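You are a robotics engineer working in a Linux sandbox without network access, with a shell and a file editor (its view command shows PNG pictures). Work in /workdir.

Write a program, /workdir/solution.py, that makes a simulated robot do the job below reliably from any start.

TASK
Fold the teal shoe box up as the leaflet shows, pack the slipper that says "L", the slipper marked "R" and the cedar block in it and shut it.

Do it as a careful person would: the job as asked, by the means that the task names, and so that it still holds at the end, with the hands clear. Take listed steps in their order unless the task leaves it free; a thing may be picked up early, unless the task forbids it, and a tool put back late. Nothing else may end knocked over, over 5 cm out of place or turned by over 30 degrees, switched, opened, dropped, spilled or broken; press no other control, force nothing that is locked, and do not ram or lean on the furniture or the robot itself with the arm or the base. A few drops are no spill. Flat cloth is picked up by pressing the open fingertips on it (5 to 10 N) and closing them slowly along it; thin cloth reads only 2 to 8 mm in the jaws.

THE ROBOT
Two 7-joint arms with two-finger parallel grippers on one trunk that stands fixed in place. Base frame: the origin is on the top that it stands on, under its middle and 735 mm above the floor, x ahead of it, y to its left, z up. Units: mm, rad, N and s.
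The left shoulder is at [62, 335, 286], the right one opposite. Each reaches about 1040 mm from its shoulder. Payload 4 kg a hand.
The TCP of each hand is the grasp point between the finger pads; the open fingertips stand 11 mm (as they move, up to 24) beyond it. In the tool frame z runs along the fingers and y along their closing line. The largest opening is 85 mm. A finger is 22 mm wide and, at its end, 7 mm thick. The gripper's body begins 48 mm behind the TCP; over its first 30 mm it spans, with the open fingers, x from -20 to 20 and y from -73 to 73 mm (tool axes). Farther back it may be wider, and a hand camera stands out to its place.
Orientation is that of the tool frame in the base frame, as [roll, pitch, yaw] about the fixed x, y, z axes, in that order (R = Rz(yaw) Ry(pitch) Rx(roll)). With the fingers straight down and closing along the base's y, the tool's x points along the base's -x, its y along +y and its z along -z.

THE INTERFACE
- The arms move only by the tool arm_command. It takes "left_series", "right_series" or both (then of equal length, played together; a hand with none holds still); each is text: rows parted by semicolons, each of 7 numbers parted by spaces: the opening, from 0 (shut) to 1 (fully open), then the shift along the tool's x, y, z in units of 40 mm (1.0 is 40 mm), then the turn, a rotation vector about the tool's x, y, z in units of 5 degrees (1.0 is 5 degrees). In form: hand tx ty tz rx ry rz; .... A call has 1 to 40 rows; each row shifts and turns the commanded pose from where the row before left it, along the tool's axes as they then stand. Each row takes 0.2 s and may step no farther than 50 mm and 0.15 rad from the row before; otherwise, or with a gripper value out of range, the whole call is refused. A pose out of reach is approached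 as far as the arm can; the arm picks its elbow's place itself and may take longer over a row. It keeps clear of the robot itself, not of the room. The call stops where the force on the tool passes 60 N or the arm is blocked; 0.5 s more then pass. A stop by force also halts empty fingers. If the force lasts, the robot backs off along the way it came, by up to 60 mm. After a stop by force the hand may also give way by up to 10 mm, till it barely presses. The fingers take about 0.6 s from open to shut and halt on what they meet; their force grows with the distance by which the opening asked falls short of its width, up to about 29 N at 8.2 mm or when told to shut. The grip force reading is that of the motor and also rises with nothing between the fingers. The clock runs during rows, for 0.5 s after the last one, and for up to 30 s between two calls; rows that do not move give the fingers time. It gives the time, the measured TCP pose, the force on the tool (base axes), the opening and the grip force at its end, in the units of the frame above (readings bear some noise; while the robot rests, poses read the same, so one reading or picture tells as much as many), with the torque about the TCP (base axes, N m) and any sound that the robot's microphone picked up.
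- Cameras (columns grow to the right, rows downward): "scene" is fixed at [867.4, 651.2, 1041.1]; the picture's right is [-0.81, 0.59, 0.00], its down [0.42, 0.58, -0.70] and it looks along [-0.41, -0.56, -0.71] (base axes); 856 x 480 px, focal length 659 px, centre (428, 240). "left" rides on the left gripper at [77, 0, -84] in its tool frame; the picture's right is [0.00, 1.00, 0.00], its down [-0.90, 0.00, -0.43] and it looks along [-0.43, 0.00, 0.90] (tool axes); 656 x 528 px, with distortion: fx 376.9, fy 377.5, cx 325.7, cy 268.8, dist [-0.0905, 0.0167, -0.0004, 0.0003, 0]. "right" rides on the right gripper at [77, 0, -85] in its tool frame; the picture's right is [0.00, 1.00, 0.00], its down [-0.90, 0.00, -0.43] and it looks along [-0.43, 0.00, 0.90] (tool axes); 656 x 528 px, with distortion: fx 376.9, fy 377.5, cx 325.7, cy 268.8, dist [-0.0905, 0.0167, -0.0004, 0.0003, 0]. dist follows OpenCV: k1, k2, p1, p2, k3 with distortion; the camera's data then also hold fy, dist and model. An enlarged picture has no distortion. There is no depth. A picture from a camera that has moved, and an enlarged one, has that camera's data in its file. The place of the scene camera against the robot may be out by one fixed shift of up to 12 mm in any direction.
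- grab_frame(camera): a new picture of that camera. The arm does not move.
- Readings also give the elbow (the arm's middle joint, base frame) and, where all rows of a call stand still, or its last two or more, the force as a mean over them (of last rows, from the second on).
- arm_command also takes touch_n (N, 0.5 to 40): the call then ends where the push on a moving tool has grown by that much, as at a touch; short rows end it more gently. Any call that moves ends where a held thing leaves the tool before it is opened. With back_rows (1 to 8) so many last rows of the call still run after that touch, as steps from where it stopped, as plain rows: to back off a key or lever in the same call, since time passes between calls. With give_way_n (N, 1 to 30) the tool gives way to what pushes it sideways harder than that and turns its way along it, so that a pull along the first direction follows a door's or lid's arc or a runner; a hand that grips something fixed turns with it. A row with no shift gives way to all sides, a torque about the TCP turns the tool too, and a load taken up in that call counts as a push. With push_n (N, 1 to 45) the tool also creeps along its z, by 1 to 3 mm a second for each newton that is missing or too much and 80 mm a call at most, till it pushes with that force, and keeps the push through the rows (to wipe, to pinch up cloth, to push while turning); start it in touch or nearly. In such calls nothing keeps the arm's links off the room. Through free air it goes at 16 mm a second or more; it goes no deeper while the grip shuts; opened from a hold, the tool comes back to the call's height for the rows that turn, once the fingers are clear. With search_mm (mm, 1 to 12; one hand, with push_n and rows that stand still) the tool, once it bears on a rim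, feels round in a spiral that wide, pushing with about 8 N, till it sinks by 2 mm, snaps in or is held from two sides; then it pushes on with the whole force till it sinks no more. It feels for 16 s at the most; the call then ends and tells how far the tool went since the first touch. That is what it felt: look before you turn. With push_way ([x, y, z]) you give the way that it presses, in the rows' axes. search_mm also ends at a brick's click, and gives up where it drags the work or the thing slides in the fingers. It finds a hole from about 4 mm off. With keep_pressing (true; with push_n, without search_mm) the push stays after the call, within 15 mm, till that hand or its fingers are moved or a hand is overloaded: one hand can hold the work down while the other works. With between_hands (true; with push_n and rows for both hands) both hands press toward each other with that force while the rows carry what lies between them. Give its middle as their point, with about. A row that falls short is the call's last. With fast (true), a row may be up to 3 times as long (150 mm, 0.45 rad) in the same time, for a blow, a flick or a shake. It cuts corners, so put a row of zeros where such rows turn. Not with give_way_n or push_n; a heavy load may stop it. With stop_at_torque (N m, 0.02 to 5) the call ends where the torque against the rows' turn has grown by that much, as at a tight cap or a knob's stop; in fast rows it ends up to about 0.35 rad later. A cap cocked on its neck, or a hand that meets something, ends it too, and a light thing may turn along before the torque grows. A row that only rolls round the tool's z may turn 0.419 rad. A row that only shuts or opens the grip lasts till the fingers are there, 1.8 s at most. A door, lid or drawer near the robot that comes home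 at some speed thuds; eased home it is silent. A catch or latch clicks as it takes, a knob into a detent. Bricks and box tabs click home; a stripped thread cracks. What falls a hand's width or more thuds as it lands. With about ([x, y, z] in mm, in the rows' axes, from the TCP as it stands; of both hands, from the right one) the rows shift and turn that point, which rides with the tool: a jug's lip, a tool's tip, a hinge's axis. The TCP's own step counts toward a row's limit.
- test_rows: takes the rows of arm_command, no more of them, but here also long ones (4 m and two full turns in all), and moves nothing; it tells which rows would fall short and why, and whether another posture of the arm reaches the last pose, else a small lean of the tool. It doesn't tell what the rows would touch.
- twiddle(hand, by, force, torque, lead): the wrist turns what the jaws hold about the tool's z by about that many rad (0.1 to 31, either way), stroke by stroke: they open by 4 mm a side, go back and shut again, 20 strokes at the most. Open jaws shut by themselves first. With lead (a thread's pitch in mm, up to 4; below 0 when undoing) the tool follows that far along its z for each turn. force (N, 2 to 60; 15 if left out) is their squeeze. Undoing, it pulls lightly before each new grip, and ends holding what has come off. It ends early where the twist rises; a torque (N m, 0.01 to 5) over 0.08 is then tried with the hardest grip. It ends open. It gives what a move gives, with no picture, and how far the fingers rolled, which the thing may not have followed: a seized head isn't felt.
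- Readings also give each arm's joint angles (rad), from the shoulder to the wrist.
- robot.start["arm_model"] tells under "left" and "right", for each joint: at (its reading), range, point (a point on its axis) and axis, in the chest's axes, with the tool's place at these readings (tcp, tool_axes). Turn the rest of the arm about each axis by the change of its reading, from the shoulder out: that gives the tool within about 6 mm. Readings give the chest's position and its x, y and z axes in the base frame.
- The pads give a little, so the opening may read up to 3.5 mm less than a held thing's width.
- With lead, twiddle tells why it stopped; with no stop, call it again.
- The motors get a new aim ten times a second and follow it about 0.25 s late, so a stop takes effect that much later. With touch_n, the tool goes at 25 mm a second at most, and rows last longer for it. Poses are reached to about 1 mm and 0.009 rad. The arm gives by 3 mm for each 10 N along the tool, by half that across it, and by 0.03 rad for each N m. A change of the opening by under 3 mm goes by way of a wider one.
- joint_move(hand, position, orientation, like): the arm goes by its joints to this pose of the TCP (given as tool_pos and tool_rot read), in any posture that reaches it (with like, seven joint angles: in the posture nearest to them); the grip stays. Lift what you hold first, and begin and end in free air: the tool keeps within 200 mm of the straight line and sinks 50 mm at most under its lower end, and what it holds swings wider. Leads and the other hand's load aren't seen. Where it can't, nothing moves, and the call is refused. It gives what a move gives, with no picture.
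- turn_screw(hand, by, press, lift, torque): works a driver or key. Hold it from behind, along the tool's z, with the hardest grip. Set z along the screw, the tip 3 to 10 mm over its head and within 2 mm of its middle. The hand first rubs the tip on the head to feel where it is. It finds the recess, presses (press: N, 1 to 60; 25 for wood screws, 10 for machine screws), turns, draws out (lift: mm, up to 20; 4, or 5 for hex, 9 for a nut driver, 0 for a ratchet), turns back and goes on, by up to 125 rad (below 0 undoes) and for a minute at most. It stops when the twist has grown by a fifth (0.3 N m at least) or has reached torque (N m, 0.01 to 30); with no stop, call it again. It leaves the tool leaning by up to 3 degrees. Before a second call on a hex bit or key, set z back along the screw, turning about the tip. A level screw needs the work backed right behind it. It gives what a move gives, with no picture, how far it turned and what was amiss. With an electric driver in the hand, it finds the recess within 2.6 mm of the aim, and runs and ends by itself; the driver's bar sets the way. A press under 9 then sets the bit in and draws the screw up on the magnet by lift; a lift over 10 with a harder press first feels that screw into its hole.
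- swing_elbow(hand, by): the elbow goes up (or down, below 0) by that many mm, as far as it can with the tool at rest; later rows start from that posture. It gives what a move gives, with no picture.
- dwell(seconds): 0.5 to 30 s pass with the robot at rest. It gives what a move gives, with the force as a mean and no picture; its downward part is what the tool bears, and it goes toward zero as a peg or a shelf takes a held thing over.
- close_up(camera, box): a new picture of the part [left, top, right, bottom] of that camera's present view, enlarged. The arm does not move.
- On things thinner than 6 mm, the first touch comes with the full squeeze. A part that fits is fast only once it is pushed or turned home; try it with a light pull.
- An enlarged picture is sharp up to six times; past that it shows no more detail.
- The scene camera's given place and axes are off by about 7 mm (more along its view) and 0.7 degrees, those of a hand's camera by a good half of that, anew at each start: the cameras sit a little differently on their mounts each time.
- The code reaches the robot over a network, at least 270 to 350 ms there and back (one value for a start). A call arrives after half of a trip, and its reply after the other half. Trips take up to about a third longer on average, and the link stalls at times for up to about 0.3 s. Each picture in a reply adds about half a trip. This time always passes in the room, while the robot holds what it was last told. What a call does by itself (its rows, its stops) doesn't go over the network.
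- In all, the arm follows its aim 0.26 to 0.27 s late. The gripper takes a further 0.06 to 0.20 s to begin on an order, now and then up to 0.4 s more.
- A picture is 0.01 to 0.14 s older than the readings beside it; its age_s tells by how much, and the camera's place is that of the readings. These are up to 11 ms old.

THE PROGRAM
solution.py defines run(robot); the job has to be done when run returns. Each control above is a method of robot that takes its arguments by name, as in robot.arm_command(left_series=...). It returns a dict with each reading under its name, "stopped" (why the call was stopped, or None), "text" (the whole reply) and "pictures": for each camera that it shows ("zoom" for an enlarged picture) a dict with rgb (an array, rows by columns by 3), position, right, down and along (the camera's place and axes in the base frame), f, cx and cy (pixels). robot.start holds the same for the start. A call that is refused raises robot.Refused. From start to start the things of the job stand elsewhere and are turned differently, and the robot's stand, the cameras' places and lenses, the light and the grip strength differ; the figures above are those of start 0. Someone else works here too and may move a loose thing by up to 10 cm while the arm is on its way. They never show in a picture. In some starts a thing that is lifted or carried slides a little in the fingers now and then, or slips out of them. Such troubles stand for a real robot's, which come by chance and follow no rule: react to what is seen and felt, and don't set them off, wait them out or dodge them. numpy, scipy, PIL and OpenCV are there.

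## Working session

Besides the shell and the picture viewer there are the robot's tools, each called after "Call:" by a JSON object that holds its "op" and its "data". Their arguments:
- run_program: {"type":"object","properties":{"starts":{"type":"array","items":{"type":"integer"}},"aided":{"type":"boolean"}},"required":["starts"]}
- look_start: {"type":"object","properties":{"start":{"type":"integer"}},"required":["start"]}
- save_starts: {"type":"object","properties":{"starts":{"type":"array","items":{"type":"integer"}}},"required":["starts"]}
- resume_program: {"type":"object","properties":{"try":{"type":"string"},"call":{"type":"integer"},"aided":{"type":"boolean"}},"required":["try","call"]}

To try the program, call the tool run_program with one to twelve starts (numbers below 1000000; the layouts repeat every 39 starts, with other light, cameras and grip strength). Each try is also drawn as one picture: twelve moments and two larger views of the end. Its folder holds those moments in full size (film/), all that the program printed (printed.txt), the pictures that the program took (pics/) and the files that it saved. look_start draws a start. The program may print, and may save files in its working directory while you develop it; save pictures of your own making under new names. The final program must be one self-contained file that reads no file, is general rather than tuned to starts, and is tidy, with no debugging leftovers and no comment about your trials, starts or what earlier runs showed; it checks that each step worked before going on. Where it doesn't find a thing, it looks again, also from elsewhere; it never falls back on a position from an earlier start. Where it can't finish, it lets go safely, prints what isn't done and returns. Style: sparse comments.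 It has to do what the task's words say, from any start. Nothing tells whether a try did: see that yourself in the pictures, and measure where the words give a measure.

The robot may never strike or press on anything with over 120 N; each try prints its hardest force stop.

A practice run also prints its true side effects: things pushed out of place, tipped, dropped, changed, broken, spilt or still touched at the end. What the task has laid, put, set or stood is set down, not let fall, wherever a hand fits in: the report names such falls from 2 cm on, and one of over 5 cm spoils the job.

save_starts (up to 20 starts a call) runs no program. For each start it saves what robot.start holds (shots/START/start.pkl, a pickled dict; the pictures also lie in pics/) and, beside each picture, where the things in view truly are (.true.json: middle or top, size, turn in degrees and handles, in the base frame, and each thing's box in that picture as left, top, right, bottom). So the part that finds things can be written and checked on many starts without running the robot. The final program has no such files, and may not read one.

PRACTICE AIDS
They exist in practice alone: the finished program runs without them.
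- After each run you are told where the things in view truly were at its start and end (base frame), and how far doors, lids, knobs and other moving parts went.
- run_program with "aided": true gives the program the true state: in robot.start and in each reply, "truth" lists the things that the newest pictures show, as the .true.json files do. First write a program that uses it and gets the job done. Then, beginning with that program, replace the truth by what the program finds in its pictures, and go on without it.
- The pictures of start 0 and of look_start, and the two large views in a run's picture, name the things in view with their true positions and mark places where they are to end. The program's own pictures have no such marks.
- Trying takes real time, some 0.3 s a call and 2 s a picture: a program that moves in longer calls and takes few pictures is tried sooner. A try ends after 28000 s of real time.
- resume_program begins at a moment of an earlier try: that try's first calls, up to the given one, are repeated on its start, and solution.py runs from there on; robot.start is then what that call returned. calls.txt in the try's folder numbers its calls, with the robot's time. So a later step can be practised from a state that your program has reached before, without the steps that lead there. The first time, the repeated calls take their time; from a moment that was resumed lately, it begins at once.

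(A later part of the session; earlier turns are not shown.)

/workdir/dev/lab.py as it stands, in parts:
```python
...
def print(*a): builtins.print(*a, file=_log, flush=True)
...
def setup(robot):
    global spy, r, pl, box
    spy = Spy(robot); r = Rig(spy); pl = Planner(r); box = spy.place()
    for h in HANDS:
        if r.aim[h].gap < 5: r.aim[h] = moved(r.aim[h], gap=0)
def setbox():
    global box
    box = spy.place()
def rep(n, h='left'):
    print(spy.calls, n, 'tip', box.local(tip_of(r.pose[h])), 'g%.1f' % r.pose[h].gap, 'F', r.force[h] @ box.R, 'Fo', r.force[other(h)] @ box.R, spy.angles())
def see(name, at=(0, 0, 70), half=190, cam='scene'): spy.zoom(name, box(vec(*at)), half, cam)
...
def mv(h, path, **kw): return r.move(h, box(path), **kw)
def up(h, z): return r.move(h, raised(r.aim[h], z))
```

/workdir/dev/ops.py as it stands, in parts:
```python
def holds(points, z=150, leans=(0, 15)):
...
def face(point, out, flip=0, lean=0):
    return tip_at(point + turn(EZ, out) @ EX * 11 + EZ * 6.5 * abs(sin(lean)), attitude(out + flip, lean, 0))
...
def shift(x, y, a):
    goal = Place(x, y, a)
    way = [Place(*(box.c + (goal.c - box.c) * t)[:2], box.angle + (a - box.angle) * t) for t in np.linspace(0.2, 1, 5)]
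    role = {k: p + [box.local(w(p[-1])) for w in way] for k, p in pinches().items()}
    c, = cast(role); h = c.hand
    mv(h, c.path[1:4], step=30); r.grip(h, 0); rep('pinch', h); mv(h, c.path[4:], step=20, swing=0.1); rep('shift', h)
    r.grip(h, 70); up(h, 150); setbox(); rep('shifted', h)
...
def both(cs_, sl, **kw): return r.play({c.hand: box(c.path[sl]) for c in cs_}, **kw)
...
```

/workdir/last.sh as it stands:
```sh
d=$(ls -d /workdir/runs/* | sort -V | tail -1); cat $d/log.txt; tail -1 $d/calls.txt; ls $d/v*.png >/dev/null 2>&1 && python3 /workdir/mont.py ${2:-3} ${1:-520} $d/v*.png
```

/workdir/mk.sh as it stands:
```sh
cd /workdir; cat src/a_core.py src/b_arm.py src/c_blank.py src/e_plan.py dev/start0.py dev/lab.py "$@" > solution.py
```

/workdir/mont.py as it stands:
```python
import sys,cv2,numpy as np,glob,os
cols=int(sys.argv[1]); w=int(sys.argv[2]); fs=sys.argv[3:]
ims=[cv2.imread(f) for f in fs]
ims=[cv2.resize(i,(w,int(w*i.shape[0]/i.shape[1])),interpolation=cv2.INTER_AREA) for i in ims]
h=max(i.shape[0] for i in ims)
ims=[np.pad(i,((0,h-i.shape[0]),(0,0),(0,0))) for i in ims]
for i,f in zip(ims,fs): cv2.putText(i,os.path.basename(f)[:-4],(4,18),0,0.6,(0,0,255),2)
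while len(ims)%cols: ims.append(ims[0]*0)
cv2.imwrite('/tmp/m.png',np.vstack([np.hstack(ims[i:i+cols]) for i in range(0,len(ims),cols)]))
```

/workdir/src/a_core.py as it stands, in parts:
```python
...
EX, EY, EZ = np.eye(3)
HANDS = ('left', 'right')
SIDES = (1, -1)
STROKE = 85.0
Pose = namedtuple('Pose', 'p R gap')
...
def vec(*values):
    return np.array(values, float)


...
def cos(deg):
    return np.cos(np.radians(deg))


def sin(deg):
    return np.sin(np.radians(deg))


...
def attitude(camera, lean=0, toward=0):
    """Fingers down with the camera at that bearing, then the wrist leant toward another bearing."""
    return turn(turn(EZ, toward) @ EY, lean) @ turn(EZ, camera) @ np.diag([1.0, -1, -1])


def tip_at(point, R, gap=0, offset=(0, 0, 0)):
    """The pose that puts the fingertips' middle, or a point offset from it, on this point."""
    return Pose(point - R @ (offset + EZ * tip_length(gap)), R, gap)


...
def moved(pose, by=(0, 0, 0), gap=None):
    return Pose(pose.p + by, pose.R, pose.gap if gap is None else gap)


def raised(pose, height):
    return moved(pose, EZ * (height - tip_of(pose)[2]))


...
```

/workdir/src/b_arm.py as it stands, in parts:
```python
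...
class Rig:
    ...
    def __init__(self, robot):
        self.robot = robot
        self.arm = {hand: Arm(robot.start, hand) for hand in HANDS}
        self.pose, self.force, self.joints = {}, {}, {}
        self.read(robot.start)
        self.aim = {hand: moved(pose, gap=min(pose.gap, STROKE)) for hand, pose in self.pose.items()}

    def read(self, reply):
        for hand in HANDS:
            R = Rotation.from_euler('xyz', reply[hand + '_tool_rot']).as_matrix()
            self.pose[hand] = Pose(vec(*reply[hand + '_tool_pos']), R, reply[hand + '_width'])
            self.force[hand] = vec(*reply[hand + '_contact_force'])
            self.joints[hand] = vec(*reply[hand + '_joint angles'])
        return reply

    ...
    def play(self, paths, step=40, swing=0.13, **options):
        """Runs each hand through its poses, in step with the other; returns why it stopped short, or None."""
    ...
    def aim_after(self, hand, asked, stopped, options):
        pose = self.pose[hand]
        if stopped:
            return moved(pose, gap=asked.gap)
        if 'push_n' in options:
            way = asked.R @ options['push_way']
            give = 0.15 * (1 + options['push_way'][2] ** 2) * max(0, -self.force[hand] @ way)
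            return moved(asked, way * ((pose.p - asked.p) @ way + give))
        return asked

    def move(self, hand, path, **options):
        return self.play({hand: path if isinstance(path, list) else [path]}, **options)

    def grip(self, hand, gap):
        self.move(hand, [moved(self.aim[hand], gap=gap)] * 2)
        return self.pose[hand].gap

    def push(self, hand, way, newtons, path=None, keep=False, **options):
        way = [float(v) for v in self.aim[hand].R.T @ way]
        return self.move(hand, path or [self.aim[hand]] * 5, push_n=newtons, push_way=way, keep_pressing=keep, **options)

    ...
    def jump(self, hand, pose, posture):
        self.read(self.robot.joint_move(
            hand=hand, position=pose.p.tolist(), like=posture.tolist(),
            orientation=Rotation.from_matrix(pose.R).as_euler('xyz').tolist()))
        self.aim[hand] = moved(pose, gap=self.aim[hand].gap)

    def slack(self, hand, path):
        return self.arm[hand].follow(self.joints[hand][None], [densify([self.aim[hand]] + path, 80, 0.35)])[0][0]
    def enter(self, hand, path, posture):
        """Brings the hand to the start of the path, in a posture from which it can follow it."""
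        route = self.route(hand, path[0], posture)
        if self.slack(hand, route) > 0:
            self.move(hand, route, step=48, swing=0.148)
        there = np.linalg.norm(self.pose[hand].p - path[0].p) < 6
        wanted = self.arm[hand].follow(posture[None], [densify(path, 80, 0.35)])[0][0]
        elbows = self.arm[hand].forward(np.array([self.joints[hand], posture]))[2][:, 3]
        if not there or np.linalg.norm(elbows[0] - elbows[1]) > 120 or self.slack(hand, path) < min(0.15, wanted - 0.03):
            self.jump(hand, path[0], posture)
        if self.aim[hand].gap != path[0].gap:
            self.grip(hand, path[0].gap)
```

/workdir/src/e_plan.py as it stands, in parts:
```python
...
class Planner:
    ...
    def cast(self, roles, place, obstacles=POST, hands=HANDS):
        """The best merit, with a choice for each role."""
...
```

View /tmp/m.png

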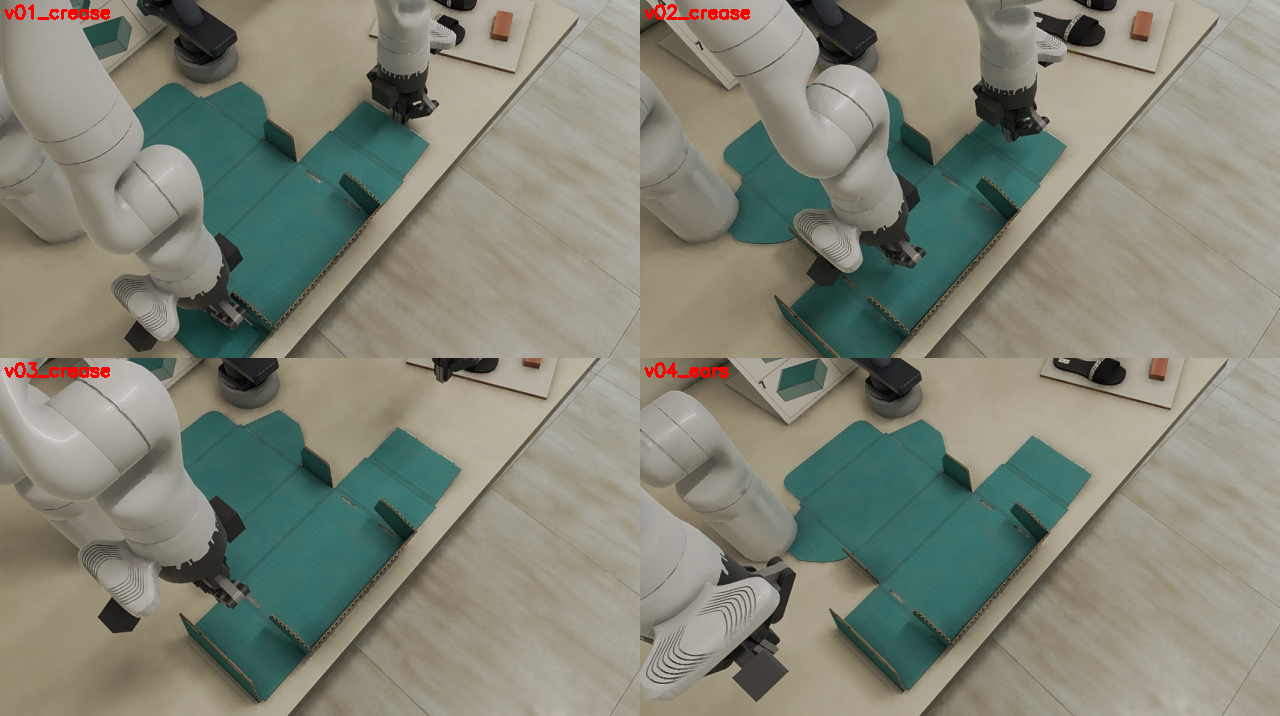

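```bash
cd /workdir
python - <<'E'
s=open('/workdir/src/b_arm.py').read()
s=s.replace("""        self.aim = {hand: moved(pose, gap=min(pose.gap, STROKE)) for hand, pose in self.pose.items()}
""","""        self.aim = {hand: moved(pose, gap=min(pose.gap, STROKE)) for hand, pose in self.pose.items()}
        self.unsure = set(HANDS)
""")
s=s.replace("""        pose = self.pose[hand]
        if stopped:
""","""        pose = self.pose[hand]
        if stopped or 'push_n' in options:
            self.unsure.add(hand)
        if stopped:
""")
s=s.replace("""        self.aim[hand] = moved(pose, gap=self.aim[hand].gap)
""","""        self.aim[hand] = moved(pose, gap=self.aim[hand].gap)
        self.unsure.discard(hand)
""")
s=s.replace("there = np.linalg.norm(self.pose[hand].p - path[0].p) < 6","there = hand not in self.unsure and np.linalg.norm(self.pose[hand].p - path[0].p) < 6")
open('/workdir/src/b_arm.py','w').write(s)
E
cat >> dev/ops.py <<'E'
def lift_arc(crease, L, angles, lap, bite=3):
    return [(crease + L * cos(a) - bite * cos(a) + 1.5 * sin(a), L * sin(a) - lap) for a in angles]
def side_crease():
    roles = []
    for s in SIDES:
        at = lambda y, z: face(vec(0, s * y, z), 90 * s)
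        parts = [[(269, 5)], [(269, -2), (257, -2)], lift_arc(186, 74, (0, 8, 16, 24, 32, 40, 48), 1.5), [(255, 40), (264, 15), (264, 0)], [(256, 0)] + lift_arc(187, 73, range(20, 91, 10), 11),
                 [(190, 20), (190, -1.5)], lift_arc(108, 81.5, (0, 8, 16, 24, 32, 38), 1), [(188, 30), (192, 1)], lift_arc(108, 81.5, range(10, 41, 10), 11), lift_arc(108, 81.5, (50, 60, 70), 11), lift_arc(108, 81.5, (80, 88), 14), [(150, 67), (195, 67), (200, 170)]]
        roles.append({0: [at(269, 150)] + [at(*p) for part in parts for p in part]})
    cs_ = cast(*roles); h = cs_[0].hand; a = 1
    for i, (part, st) in enumerate(zip(parts, (30, 4, 3, 15, 6, 10, 3, 12, 5, 6, 6, 20))):
        both(cs_, slice(a, a + len(part)), step=st); a += len(part); rep(i, h)
        if i in (5, 6, 10, 11): see('crease', half=260)
    setbox()
E
cat > dev/e8.py <<'E'
def run(robot):
    setup(robot); side_crease()
E
sh mk.sh dev/ops.py dev/e8.py
```

```text
(no output)
```

Call:
{"op": "resume_program", "data": {"try": "019_start14", "call": 57, "aided": true}}

```text
start 14: the program ran to its end; ended at 196 s after 21 calls; force stops 4, the hardest at 84 N; side effects: none; picture: runs/020_start14/film.png
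truly, at the start (base frame, mm): teal shoe box middle [280.0, -57.0, 2.0], turned 103.0 degrees; slipper middle [218.0, 381.0, 25.0], turned 21.0 degrees; teal shoe box inside top [276.0, -58.0, 3.0], turned 103.0 degrees; slipper middle [250.0, 293.0, 25.0], turned 18.0 degrees; cedar block middle [361.0, 383.0, 17.0], turned -66.0 degrees; teal shoe box right front ear middle [356.0, 103.0, 2.0], turned to -0.0 degrees (shut 90.0, open 0.0); teal shoe box front wall middle [388.0, -32.0, 2.0], turned to 0.0 degrees (shut 90.0, open 0.0); teal shoe box right outer wall middle [248.0, 84.0, 2.0], turned to 0.0 degrees (shut 90.0, open 0.0); teal shoe box right wall top middle [239.0, 123.0, 2.0], turned to 0.0 degrees (shut 90.0, open 0.0); teal shoe box right inner wall middle [230.0, 162.0, 2.0], turned to 0.0 degrees (shut 90.0, open 0.0); teal shoe box left front ear middle [418.0, -168.0, 2.0], turned to -0.0 degrees (shut 90.0, open 0.0); teal shoe box right back ear middle [143.0, 54.0, 2.0], turned to 0.0 degrees (shut 90.0, open 0.0); teal shoe box back wall middle [172.0, -82.0, 2.0], turned to -0.0 degrees (shut 90.0, open 0.0); teal shoe box left outer wall middle [313.0, -198.0, 2.0], turned to 0.0 degrees (shut 90.0, open 0.0); teal shoe box left wall top middle [322.0, -237.0, 2.0], turned to 0.0 degrees (shut 90.0, open 0.0); teal shoe box left back ear middle [205.0, -217.0, 2.0], turned to 0.0 degrees (shut 90.0, open 0.0)
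truly, at the end (base frame, mm): teal shoe box middle [334.0, -186.0, 2.0], turned 85.0 degrees; slipper middle [218.0, 381.0, 25.0], turned 21.0 degrees; teal shoe box inside top [330.0, -186.0, 3.0], turned 85.0 degrees; slipper middle [250.0, 293.0, 25.0], turned 18.0 degrees; cedar block middle [361.0, 383.0, 17.0], turned -66.0 degrees; teal shoe box left front ear middle [377.0, -300.0, 45.0], turned to 80.8 degrees (shut 90.0, open 0.0); teal shoe box left inner wall middle [316.0, -386.0, 37.0], turned to 47.6 degrees (shut 90.0, open 0.0); teal shoe box right inner wall middle [352.0, 22.0, 33.0], turned to 47.8 degrees (shut 90.0, open 0.0); teal shoe box left outer wall middle [321.0, -330.0, 2.0], turned to 0.0 degrees (shut 90.0, open 0.0); teal shoe box front wall middle [418.0, -193.0, 36.0], turned to 71.9 degrees (shut 90.0, open 0.0); teal shoe box left back ear middle [215.0, -283.0, 35.0], turned to 87.0 degrees (shut 90.0, open 0.0); teal shoe box left wall top middle [318.0, -370.0, 3.0], turned to 20.5 degrees (shut 90.0, open 0.0); teal shoe box right wall top middle [349.0, -2.0, 3.0], turned to 7.5 degrees (shut 90.0, open 0.0); teal shoe box right outer wall middle [346.0, -41.0, 2.0], turned to 0.5 degrees (shut 90.0, open 0.0); teal shoe box back wall middle [223.0, -176.0, 2.0], turned to 0.0 degrees (shut 90.0, open 0.0); teal shoe box right front ear middle [395.0, -84.0, 46.0], turned to 85.9 degrees (shut 90.0, open 0.0)
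truly, parts that move: teal shoe box right front ear turns from 90 (shut) to 0 (open) degrees: -0 at the start, -0.7 to 167.3 on the way, 85.9 at the end; teal shoe box front wall turns from 90 (shut) to 0 (open) degrees: 0 at the start, 0 to 89.9 on the way, 71.9 at the end; teal shoe box right outer wall turns from 90 (shut) to 0 (open) degrees: 0 at the start, -0.1 to 6.2 on the way, 0.5 at the end; teal shoe box right wall top turns from 90 (shut) to 0 (open) degrees: 0 at the start, 0 to 19.5 on the way, 7.5 at the end; teal shoe box right inner wall turns from 90 (shut) to 0 (open) degrees: 0 at the start, 0 to 81.8 on the way, 47.8 at the end; teal shoe box left front ear turns from 90 (shut) to 0 (open) degrees: -0 at the start, -0.7 to 167.5 on the way, 80.8 at the end; teal shoe box right back ear turns from 90 (shut) to 0 (open) degrees: 0 at the start, 0 to 170.3 on the way, 87 at the end; teal shoe box back wall turns from 90 (shut) to 0 (open) degrees: -0 at the start, -0.4 to 0.4 on the way, 0 at the end
```

```bash
cd /workdir && sh last.sh 640 2
```

```text
cast 0.33 [('left', 0, 0.3), ('right', 0, 0.3)] 0.2s
5 0 tip [ -0.5 279.3   3.4] g0.0 F [0.5 0.1 0. ] Fo [ 0.1 -0.9  0.2] box [344, -84, 2] a1 t0 fw=73 lbe=88 lfe=89 rbe=88 rfe=87
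6 1 tip [ -0.  270.2  -0.6] g0.0 F [1.2 5.3 6.3] Fo [ 0.7 -5.4  5.1] box [344, -84, 2] a1 t0 
7 2 tip [ -1.4 248.5  53.4] g0.0 F [0.9 5.3 1.9] Fo [-2.3 -5.6  2.3] box [343, -84, 2] a1 t0 liw=17 lwt=29 rbe=87 rfe=86 riw=28 rwt=19
8 3 tip [  0.1 274.2   0.4] g0.0 F [0.  0.3 0.6] Fo [-0.3 -0.1  1.7] box [343, -84, 2] a1 t0 lfe=88 liw=3 lwt=9 riw=9 rwt=4
9 4 tip [  0.9 200.1  62.3] g0.0 F [-0.3  1.3  1. ] Fo [-0.2 -1.6  0.3] box [343, -84, 2] a1 t0 lbe=87 liw=15 low=7 lwt=65 riw=63 row=6 rwt=20
   >> 10 arm_command ['stopped in row 8 (right hand): the force on the tool passed its limit at 73 N (the readings are from after the stop); the commanded pose is now the measured one']
10 5 tip [  1.3 200.4  33.9] g0.0 F [-2.6  2.3  6.9] Fo [-2.2 -1.7 11.4] box [343, -85, 2] a1 t0 liw=72 low=0 lwt=16 riw=80 row=0 rwt=9
   >> 13 arm_command ['stopped in row 9 (right hand): the force on the tool passed its limit at 65 N (the readings are from after the stop); the commanded pose is now the measured one']
13 6 tip [  1.  200.5  33.8] g0.0 F [-1.9  2.7  6.7] Fo [-1.8 -1.9 10.9] box [342, -85, 2] a1 t0 liw=74 lwt=15 rwt=8
   >> 15 arm_command ['stopped in row 4 (right hand): the force on the tool passed its limit at 84 N (the readings are from after the stop); the commanded pose is now the measured one']
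15 7 tip [  0.3 200.4  34. ] g0.0 F [-1.5  2.8  7.3] Fo [-2.3 -1.  13.4] box [342, -85, 2] a1 t0 liw=76 lwt=14 riw=82
   >> 16 arm_command ['stopped in row 6 (right hand): the force on the tool passed its limit at 66 N (the readings are from after the stop); the commanded pose is now the measured one']
16 8 tip [  0.2 200.5  34. ] g0.0 F [-1.6  2.9  7.7] Fo [-2.7 -1.8 11.6] box [342, -85, 2] a1 t0 rwt=7
17 9 tip [ -0.2 146.9  64.4] g0.0 F [ 0.2 -0.2 -0.8] Fo [-0.4  0.1  0.1] box [338, -160, 2] a-3 t0 fw=72 liw=48 lwt=21 riw=59 row=3 rwt=9
18 10 tip [  0.1 122.1  64.8] g0.0 F [-0.2  0.3  0.2] Fo [ 0.5 -0.   0.8] box [334, -186, 2] a-5 t0 lwt=20 riw=60 row=2 rwt=10
20 11 tip [  0.4 210.6 168.4] g0.0 F [ 0.1 -0.2  0.6] Fo [-0.5 -0.4 -0.2] box [334, -186, 2] a-5 t0 lfe=81 riw=48 row=0 rwt=8
78 195.5 s close_up
```

View /tmp/m.png

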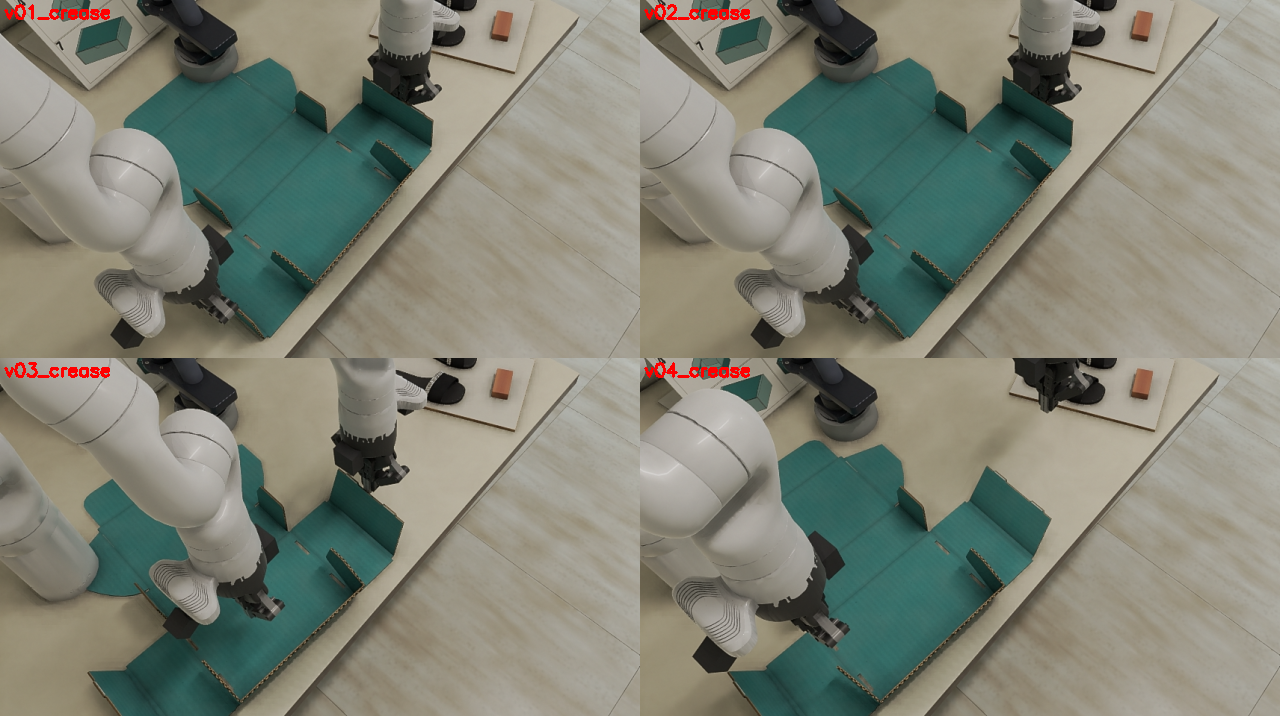

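```bash
cd /workdir
cat >> dev/ops.py <<'E'
def side_crease():
    roles = []
    for s in SIDES:
        at = lambda y, z: face(vec(0, s * y, z), 90 * s)
        parts = [[(269, 5)], [(269, -2), (257, -2)], lift_arc(186, 74, (0, 8, 16, 24, 32, 40, 48), 1.5), [(255, 40), (264, 15), (264, 0)], [(256, 0)] + lift_arc(185, 75, range(20, 91, 10), 11),
                 lift_arc(184, 56, (110, 130, 145, 158), 0), [(160, 50), (205, 50), (205, 5)], [(197, -2)], lift_arc(108, 80, (0, 8, 16, 24, 32, 38), 1, 5), [(188, 30), (192, 1)], lift_arc(108, 80, range(10, 41, 10), 11, 4), lift_arc(108, 80, (50, 60, 70), 11), lift_arc(108, 80, (80, 88), 14), [(150, 67), (195, 67), (200, 170)]]
        roles.append({0: [at(269, 150)] + [at(*p) for part in parts for p in part]})
    cs_ = cast(*roles); h = cs_[0].hand; a = 1
    for i, (part, st) in enumerate(zip(parts, (30, 4, 3, 15, 6, 10, 15, 4, 3, 12, 5, 6, 6, 20))):
        if both(cs_, slice(a, a + len(part)), step=st): see('stop'); return
        a += len(part); rep(i, h)
        if i in (7, 8, 12, 13): see('crease', half=260)
    setbox()
E
sh mk.sh dev/ops.py dev/e8.py
```

```text
(no output)
```

Call:
{"op": "resume_program", "data": {"try": "019_start14", "call": 57, "aided": true}}

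```text
start 14: the program ran to its end; ended at 206 s after 23 calls; force stops 0; side effects: none; picture: runs/021_start14/film.png
truly, at the start (base frame, mm): teal shoe box middle [280.0, -57.0, 2.0], turned 103.0 degrees; slipper middle [218.0, 381.0, 25.0], turned 21.0 degrees; teal shoe box inside top [276.0, -58.0, 3.0], turned 103.0 degrees; slipper middle [250.0, 293.0, 25.0], turned 18.0 degrees; cedar block middle [361.0, 383.0, 17.0], turned -66.0 degrees; teal shoe box right front ear middle [356.0, 103.0, 2.0], turned to -0.0 degrees (shut 90.0, open 0.0); teal shoe box front wall middle [388.0, -32.0, 2.0], turned to 0.0 degrees (shut 90.0, open 0.0); teal shoe box right outer wall middle [248.0, 84.0, 2.0], turned to 0.0 degrees (shut 90.0, open 0.0); teal shoe box right wall top middle [239.0, 123.0, 2.0], turned to 0.0 degrees (shut 90.0, open 0.0); teal shoe box right inner wall middle [230.0, 162.0, 2.0], turned to 0.0 degrees (shut 90.0, open 0.0); teal shoe box left front ear middle [418.0, -168.0, 2.0], turned to -0.0 degrees (shut 90.0, open 0.0); teal shoe box right back ear middle [143.0, 54.0, 2.0], turned to 0.0 degrees (shut 90.0, open 0.0); teal shoe box back wall middle [172.0, -82.0, 2.0], turned to -0.0 degrees (shut 90.0, open 0.0); teal shoe box left outer wall middle [313.0, -198.0, 2.0], turned to 0.0 degrees (shut 90.0, open 0.0); teal shoe box left wall top middle [322.0, -237.0, 2.0], turned to 0.0 degrees (shut 90.0, open 0.0); teal shoe box left back ear middle [205.0, -217.0, 2.0], turned to 0.0 degrees (shut 90.0, open 0.0)
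truly, at the end (base frame, mm): teal shoe box middle [345.0, -76.0, 2.0], turned 91.0 degrees; slipper middle [218.0, 381.0, 25.0], turned 21.0 degrees; teal shoe box inside top [341.0, -76.0, 3.0], turned 91.0 degrees; slipper middle [250.0, 293.0, 25.0], turned 18.0 degrees; cedar block middle [361.0, 383.0, 17.0], turned -66.0 degrees; teal shoe box right inner wall middle [343.0, 59.0, 90.0], turned to 71.5 degrees (shut 90.0, open 0.0); teal shoe box left inner wall middle [347.0, -223.0, 87.0], turned to 4.8 degrees (shut 90.0, open 0.0); teal shoe box left wall top middle [348.0, -239.0, 51.0], turned to 71.0 degrees (shut 90.0, open 0.0); teal shoe box right outer wall middle [343.0, 56.0, 29.0], turned to 49.6 degrees (shut 90.0, open 0.0); teal shoe box right front ear middle [396.0, 32.0, 45.0], turned to 86.9 degrees (shut 90.0, open 0.0); teal shoe box left outer wall middle [347.0, -213.0, 25.0], turned to 39.3 degrees (shut 90.0, open 0.0); teal shoe box left front ear middle [399.0, -181.0, 45.0], turned to 88.9 degrees (shut 90.0, open 0.0); teal shoe box right back ear middle [234.0, 29.0, 35.0], turned to 87.1 degrees (shut 90.0, open 0.0); teal shoe box left back ear middle [237.0, -184.0, 35.0], turned to 87.3 degrees (shut 90.0, open 0.0); teal shoe box front wall middle [430.0, -75.0, 36.0], turned to 72.2 degrees (shut 90.0, open 0.0); teal shoe box back wall middle [234.0, -78.0, 2.0], turned to 0.0 degrees (shut 90.0, open 0.0)
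truly, parts that move: teal shoe box right front ear turns from 90 (shut) to 0 (open) degrees: -0 at the start, -0 to 104.7 on the way, 86.9 at the end; teal shoe box front wall turns from 90 (shut) to 0 (open) degrees: 0 at the start, 0 to 72.8 on the way, 72.2 at the end; teal shoe box right outer wall turns from 90 (shut) to 0 (open) degrees: 0 at the start, 0 to 94.6 on the way, 49.6 at the end; teal shoe box right wall top turns from 90 (shut) to 0 (open) degrees: 0 at the start, 0 to 12 on the way, 10.8 at the end; teal shoe box right inner wall turns from 90 (shut) to 0 (open) degrees: 0 at the start, 0 to 138.5 on the way, 71.5 at the end; teal shoe box left front ear turns from 90 (shut) to 0 (open) degrees: -0 at the start, -0 to 96.3 on the way, 88.9 at the end; teal shoe box right back ear turns from 90 (shut) to 0 (open) degrees: 0 at the start, 0 to 87.6 on the way, 87.1 at the end; teal shoe box back wall turns from 90 (shut) to 0 (open) degrees: -0 at the start, -0 to -0 on the way, 0 at the end
```

```bash
cd /workdir && sh last.sh 640 2
```

```text
cast 0.33 [('left', 0, 0.3), ('right', 0, 0.3)] 0.2s
5 0 tip [ -0.2 278.7   4.6] g0.0 F [-0.1 -0.8  0.4] Fo [ 0.1 -0.3  0.3] box [344, -84, 2] a1 t0 fw=73 lbe=88 lfe=89 rbe=88 rfe=87
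6 1 tip [  0.2 270.3  -0.7] g0.0 F [1.2 4.6 4. ] Fo [ 0.6 -4.   5.3] box [344, -84, 2] a1 t0 
7 2 tip [ -1.  248.1  54.2] g0.0 F [0.7 5.9 2.5] Fo [-1.1 -6.1  3.8] box [343, -84, 2] a1 t0 lfe=88 liw=17 lwt=29 rbe=87 rfe=86 riw=26
8 3 tip [ -0.1 274.9   1.2] g0.0 F [-0.6  0.1 -0.4] Fo [-0.5 -0.4 -0.1] box [343, -84, 2] a1 t0 liw=3 lwt=9 riw=8
9 4 tip [  1.4 197.8  64.6] g0.0 F [0.2 1.6 0.7] Fo [-0.3 -1.6  0.2] box [343, -84, 2] a1 t0 lbe=87 liw=15 low=7 lwt=66 riw=59 row=7
10 5 tip [ -0.  146.9  21.9] g0.0 F [-0.8  1.4  1.9] Fo [-0.  -0.3  1.9] box [342, -85, 2] a1 t0 lfe=92 liw=14 low=0 lwt=146 riw=138 row=0
11 6 tip [  0.  216.4   4.8] g0.0 F [ 0.3  0.1 -0.7] Fo [-0.3  0.  -0.3] box [342, -85, 2] a1 t0 fw=72 lfe=89 liw=5 lwt=75 riw=71
12 7 tip [  0.8 207.5  -0.6] g0.0 F [0.  1.2 0.9] Fo [ 0.3 -1.7  4.3] box [342, -85, 2] a1 t0 lwt=80 riw=77
15 8 tip [ -0.7 180.3  48. ] g0.0 F [-1.1  2.2  0.8] Fo [-0.1 -3.  -0.4] box [342, -86, 4] a1 t1 low=36 lwt=79 riw=72 row=39 rwt=12
17 9 tip [ -1.7 201.9   0.8] g0.0 F [1.9 0.3 0.9] Fo [ 0.6 -0.3  0.5] box [343, -87, 2] a1 t0 low=14 lwt=76 row=16 rwt=11
18 10 tip [  0.1 178.5  41.2] g0.0 F [-0.1  2.5 -0.8] Fo [ 0.7 -1.9  0.1] box [344, -83, 8] a1 t2 low=35 row=44
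19 11 tip [ -0.  146.7  65.1] g0.0 F [-0.6  3.3 -0.1] Fo [ 0.3 -2.4 -0.6] box [343, -60, 15] a1 t6 low=39 rfe=104 row=94
20 12 tip [  0.7 123.1  66.5] g0.0 F [ 0.5  1.2 -1.3] Fo [-0.  -1.8 -0.7] box [345, -77, 6] a1 t1 lfe=96 low=82 lwt=71 rfe=105 row=95
22 13 tip [  0.5 211.4 170.4] g0.0 F [-1.1 -1.3  0.7] Fo [ 0.5 -0.5 -0.2] box [345, -76, 2] a1 t0 lfe=89 low=39 rfe=87 row=50
80 205.3 s close_up
```

View /tmp/m.png

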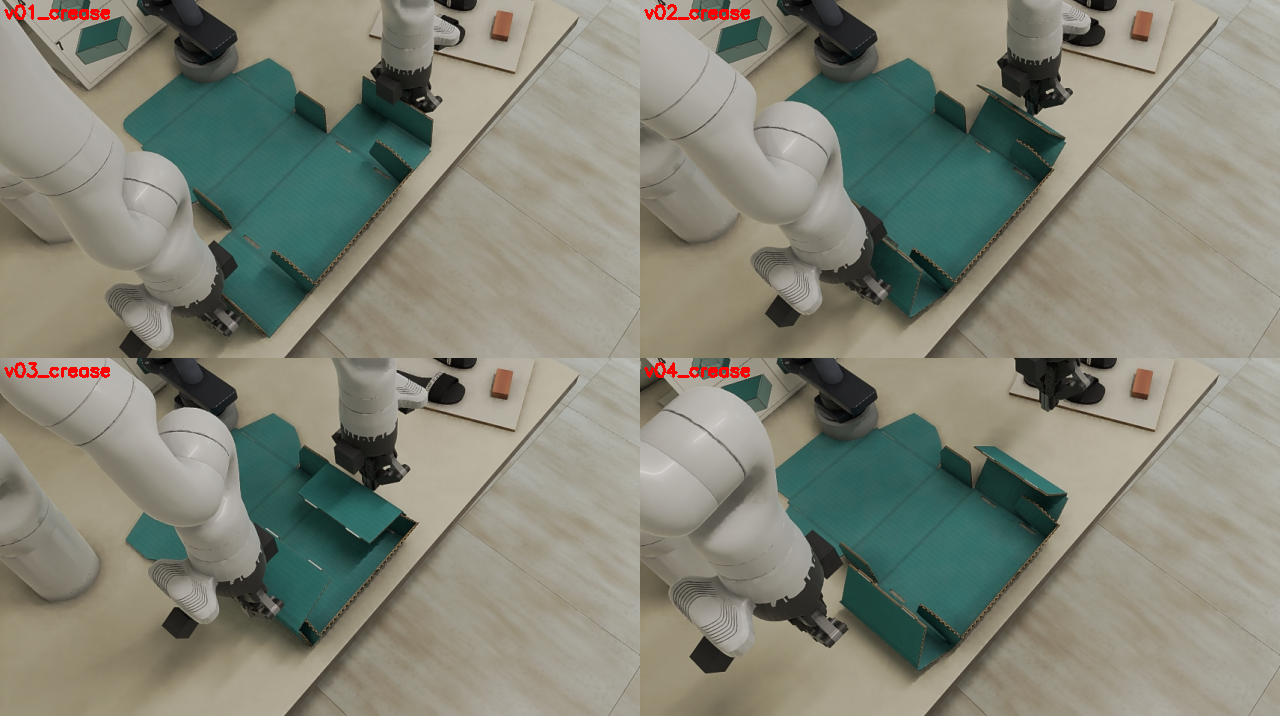

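```bash
cd /workdir && cat >> dev/ops.py <<'E'
def roll_path(s, cam=0, x=5):
    def at(y, z, tilt, gap):
        R = attitude(cam, tilt, 90 * s); out = np.sign(R[1, 1] * s)
        return tip_at(vec(x, s * y, z), R, gap, (0, out * gap / 2, 0))
    return [[at(200, 170, 30, 85)], [at(190, 30, 30, 85), at(186, 8, 30, 85)],
            [at(170, 8, 30, 85), at(160, 20, 30, 85), at(140, 42, 32, 85)], [at(122, 56, 35, 85), at(110, 60, 35, 85)],
            [at(110, 60, 35, 77), at(110, 60, 35, 70), at(110, 60, 35, 62)],
            [at(110, 52, 25, 62), at(110, 45, 12, 62)], [at(110, 42, 5, 54), at(110, 40, 0, 46)],
            [at(110, 40, 0, g) for g in (38, 30, 22, 14)]]
def raise_path(s, cam=0):
    def at(a, gap, lean):
        return Pose(vec(-74 - 42 * cos(a) + 56 * sin(a), 105 * s, 1.5 + 42 * sin(a) + 56 * cos(a)), attitude(cam, lean, 0), gap)
    return [raised(at(0, 50, 0), 170), at(0, 50, 0)] + [at(a, 0.3, a / 9) for a in range(0, 91, 10)]
def run_parts(h, parts, steps, shots=()):
    for i, (part, st) in enumerate(zip(parts, steps)):
        if mv(h, part, step=st, swing=0.06): see('stop'); raise Failed
        rep(i, h)
        if i in shots: see('p%d' % i)
def back_and_side(s):
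    w, o = cast({0: raise_path(s)}, holds([(15, -60 * s)], z=170)); h = w.hand
    mv(o.hand, [o.path[1]], step=30); r.move(o.hand, moved(r.aim[o.hand], -EZ * 15), step=5)
    mv(h, w.path[1], step=30); r.grip(h, 0.3); rep('pinch', h)
    mv(h, w.path[2:7], step=8); rep('half', h); see('half', half=280); mv(h, w.path[7:], step=8); rep('up', h)
    r.grip(h, 0); r.push(h, -EZ, 18, keep=True); rep('held', h); up(o.hand, 170); see('up', half=280)
    h = o.hand; parts = roll_path(-s); c = pl.cast([{0: sum(parts, [])}], box, hands=[h])[1][0]; print(c.merit); r.enter(h, box(c.path), c.posture)
    run_parts(h, parts[1:], (25, 8, 8, 3, 5, 4, 3), (0, 1, 2, 3, 4, 5, 6))
    r.grip(h, 0); rep('squeezed', h); see('squeezed')
E
cat > dev/e8.py <<'E'
def run(robot):
    setup(robot)
    r.play({h: [moved(r.aim[h], box.R @ vec(0, 20 * s, 10)), moved(r.aim[h], box.R @ vec(0, 20 * s, 170))] for h, s in zip(HANDS, SIDES)})
    shift(362, -95, -12)
    back_and_side(1)
E
sh mk.sh dev/ops.py dev/e8.py
```

```text
(no output)
```

Call:
{"op": "resume_program", "data": {"try": "021_start14", "call": 74, "aided": true}}

```text
start 14: the program ran to its end; ended at 269 s after 42 calls; force stops 0; side effects: sandal box right back ear is still touched; sandal box left back ear is still touched; picture: runs/022_start14/film.png
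truly, at the start (base frame, mm): teal shoe box middle [280.0, -57.0, 2.0], turned 103.0 degrees; slipper middle [218.0, 381.0, 25.0], turned 21.0 degrees; teal shoe box inside top [276.0, -58.0, 3.0], turned 103.0 degrees; slipper middle [250.0, 293.0, 25.0], turned 18.0 degrees; cedar block middle [361.0, 383.0, 17.0], turned -66.0 degrees; teal shoe box right front ear middle [356.0, 103.0, 2.0], turned to -0.0 degrees (shut 90.0, open 0.0); teal shoe box front wall middle [388.0, -32.0, 2.0], turned to 0.0 degrees (shut 90.0, open 0.0); teal shoe box right outer wall middle [248.0, 84.0, 2.0], turned to 0.0 degrees (shut 90.0, open 0.0); teal shoe box right wall top middle [239.0, 123.0, 2.0], turned to 0.0 degrees (shut 90.0, open 0.0); teal shoe box right inner wall middle [230.0, 162.0, 2.0], turned to 0.0 degrees (shut 90.0, open 0.0); teal shoe box left front ear middle [418.0, -168.0, 2.0], turned to -0.0 degrees (shut 90.0, open 0.0); teal shoe box right back ear middle [143.0, 54.0, 2.0], turned to 0.0 degrees (shut 90.0, open 0.0); teal shoe box back wall middle [172.0, -82.0, 2.0], turned to -0.0 degrees (shut 90.0, open 0.0); teal shoe box left outer wall middle [313.0, -198.0, 2.0], turned to 0.0 degrees (shut 90.0, open 0.0); teal shoe box left wall top middle [322.0, -237.0, 2.0], turned to 0.0 degrees (shut 90.0, open 0.0); teal shoe box left back ear middle [205.0, -217.0, 2.0], turned to 0.0 degrees (shut 90.0, open 0.0)
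truly, at the end (base frame, mm): teal shoe box middle [452.0, -116.0, 2.0], turned 78.0 degrees; slipper middle [218.0, 381.0, 25.0], turned 21.0 degrees; teal shoe box inside top [448.0, -115.0, 3.0], turned 78.0 degrees; slipper middle [250.0, 293.0, 25.0], turned 18.0 degrees; cedar block middle [361.0, 383.0, 17.0], turned -66.0 degrees; teal shoe box right back ear middle [367.0, 10.0, 35.0], turned to 89.8 degrees (shut 90.0, open 0.0); teal shoe box left back ear middle [323.0, -195.0, 35.0], turned to 91.2 degrees (shut 90.0, open 0.0); teal shoe box left outer wall middle [422.0, -257.0, 9.0], turned to 12.2 degrees (shut 90.0, open 0.0); teal shoe box left inner wall middle [414.0, -291.0, 60.0], turned to 4.8 degrees (shut 90.0, open 0.0); teal shoe box back wall middle [343.0, -93.0, 2.0], turned to -0.0 degrees (shut 90.0, open 0.0); teal shoe box right lid wing middle [261.0, 52.0, 2.0], turned to 1.0 degrees (shut 90.0, open 0.0); teal shoe box right outer wall middle [482.0, 25.0, 11.0], turned to 14.4 degrees (shut 90.0, open 0.0); teal shoe box left wall top middle [414.0, -292.0, 21.0], turned to 74.0 degrees (shut 90.0, open 0.0); teal shoe box right inner wall middle [490.0, 62.0, 59.0], turned to 70.3 degrees (shut 90.0, open 0.0); teal shoe box right wall top middle [490.0, 63.0, 21.0], turned to 10.2 degrees (shut 90.0, open 0.0); teal shoe box left front ear middle [482.0, -233.0, 46.0], turned to 83.5 degrees (shut 90.0, open 0.0)
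truly, parts that move: teal shoe box right front ear turns from 90 (shut) to 0 (open) degrees: -0 at the start, -0 to 86.7 on the way, 85 at the end; teal shoe box front wall turns from 90 (shut) to 0 (open) degrees: 0 at the start, 0 to 89.8 on the way, 71.1 at the end; teal shoe box right outer wall turns from 90 (shut) to 0 (open) degrees: 0 at the start, 0 to 39.6 on the way, 14.4 at the end; teal shoe box right wall top turns from 90 (shut) to 0 (open) degrees: 0 at the start, 0 to 10.6 on the way, 10.2 at the end; teal shoe box right inner wall turns from 90 (shut) to 0 (open) degrees: 0 at the start, 0 to 138.5 on the way, 70.3 at the end; teal shoe box left front ear turns from 90 (shut) to 0 (open) degrees: -0 at the start, -0 to 91.5 on the way, 83.5 at the end; teal shoe box right back ear turns from 90 (shut) to 0 (open) degrees: 0 at the start, 0 to 90.5 on the way, 89.8 at the end; teal shoe box back wall turns from 90 (shut) to 0 (open) degrees: -0 at the start, -0.1 to 7.6 on the way, -0 at the end
```

```bash
cd /workdir && sh last.sh 520 3
```

```text
cast 0.30 [('left', (45, 90), 0.3)] 0.0s
7 pinch tip [74.9 45.3 29.8] g3.0 F [-0.5  0.9  3.3] Fo [0.8 0.5 0. ] box [344, -87, 2] a1 t0 fw=90 lbe=87 lfe=89 liw=5 low=13 lwt=75 rbe=87 rfe=86 riw=71 rlw=1 row=15
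8 shift tip [100.2  19.1  29.9] g3.0 F [0.2 0.9 1.8] Fo [ 0.6 -0.3  0.4] box [361, -94, 2] a-12 t0 
10 shifted tip [ 73.5  42.7 148. ] g70.8 F [ 0.8 -0.3  0.2] Fo [-0.1 -0.4 -0.2] box [361, -94, 2] a-12 t0 fw=73
cast 0.32 [('left', 0, 0.29), ('right', ((15, -60), 0, 0), 0.3)] 0.0s
16 pinch tip [-116.5  105.    32.2] g2.6 F [-0.2  1.9  0.1] Fo [-0.8 -1.9 20.8] box [361, -94, 2] a-12 t0 lfe=84 rbe=90
17 half tip [-82.9 112.3  41.4] g4.8 F [-11.5  10.8  -3.7] Fo [ 9.8 -6.8 20. ] box [377, -101, 3] a-18 t1 bw=8
20 up tip [-30.2 108.3  28.2] g7.8 F [-15.6  11.1  26.2] Fo [ 4.7 -2.5 17.7] box [409, -127, 2] a-27 t0 bw=0 fw=71 rbe=89 row=14 rwt=11
22 held tip [-30.1 108.2  28.1] g7.8 F [-14.1   8.9  17.3] Fo [ 5.3 -3.5 18.6] box [409, -127, 2] a-27 t0 rwt=10
0.08271890447894456
27 0 tip [   4.9 -150.8   29. ] g85.3 F [0.3 0.4 0.5] Fo [-1.7  0.  17.4] box [451, -116, 2] a-12 t0 lbe=92 low=12 lwt=74 rbe=90 rfe=85 riw=70
29 1 tip [   4.2 -104.    64.9] g85.3 F [-0.   1.  -0.4] Fo [-1.9  0.2 18.8] box [451, -116, 2] a-12 t0 lbe=88
31 2 tip [  6.3 -75.   84.7] g85.3 F [-0.1  0.1  0. ] Fo [-2.9  0.6 17.6] box [451, -116, 2] a-12 t0 
33 3 tip [  4.8 -85.1  78. ] g62.4 F [ 0.6 -0.1 -0.3] Fo [-1.7  0.2 16.7] box [451, -116, 2] a-12 t0 
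35 4 tip [  4.4 -79.4  51.6] g62.4 F [0.8 0.8 0.5] Fo [-1.3  0.9 17.5] box [451, -116, 2] a-12 t0 
37 5 tip [  4.8 -86.7  40.1] g46.4 F [-0.2  0.6 -0.1] Fo [-1.3  0.  17.2] box [451, -116, 2] a-12 t0 lbe=89
39 6 tip [   4.8 -102.7   39.3] g14.4 F [-0.6  0.7  0.1] Fo [-1.6 -0.6 16.6] box [451, -116, 2] a-12 t0 
41 squeezed tip [   4.9 -106.5   39.4] g2.7 F [-0.7 -6.5  1.8] Fo [-0.7  1.4 17.6] box [452, -116, 2] a-12 t0 lbe=91
116 268.5 s close_up
```

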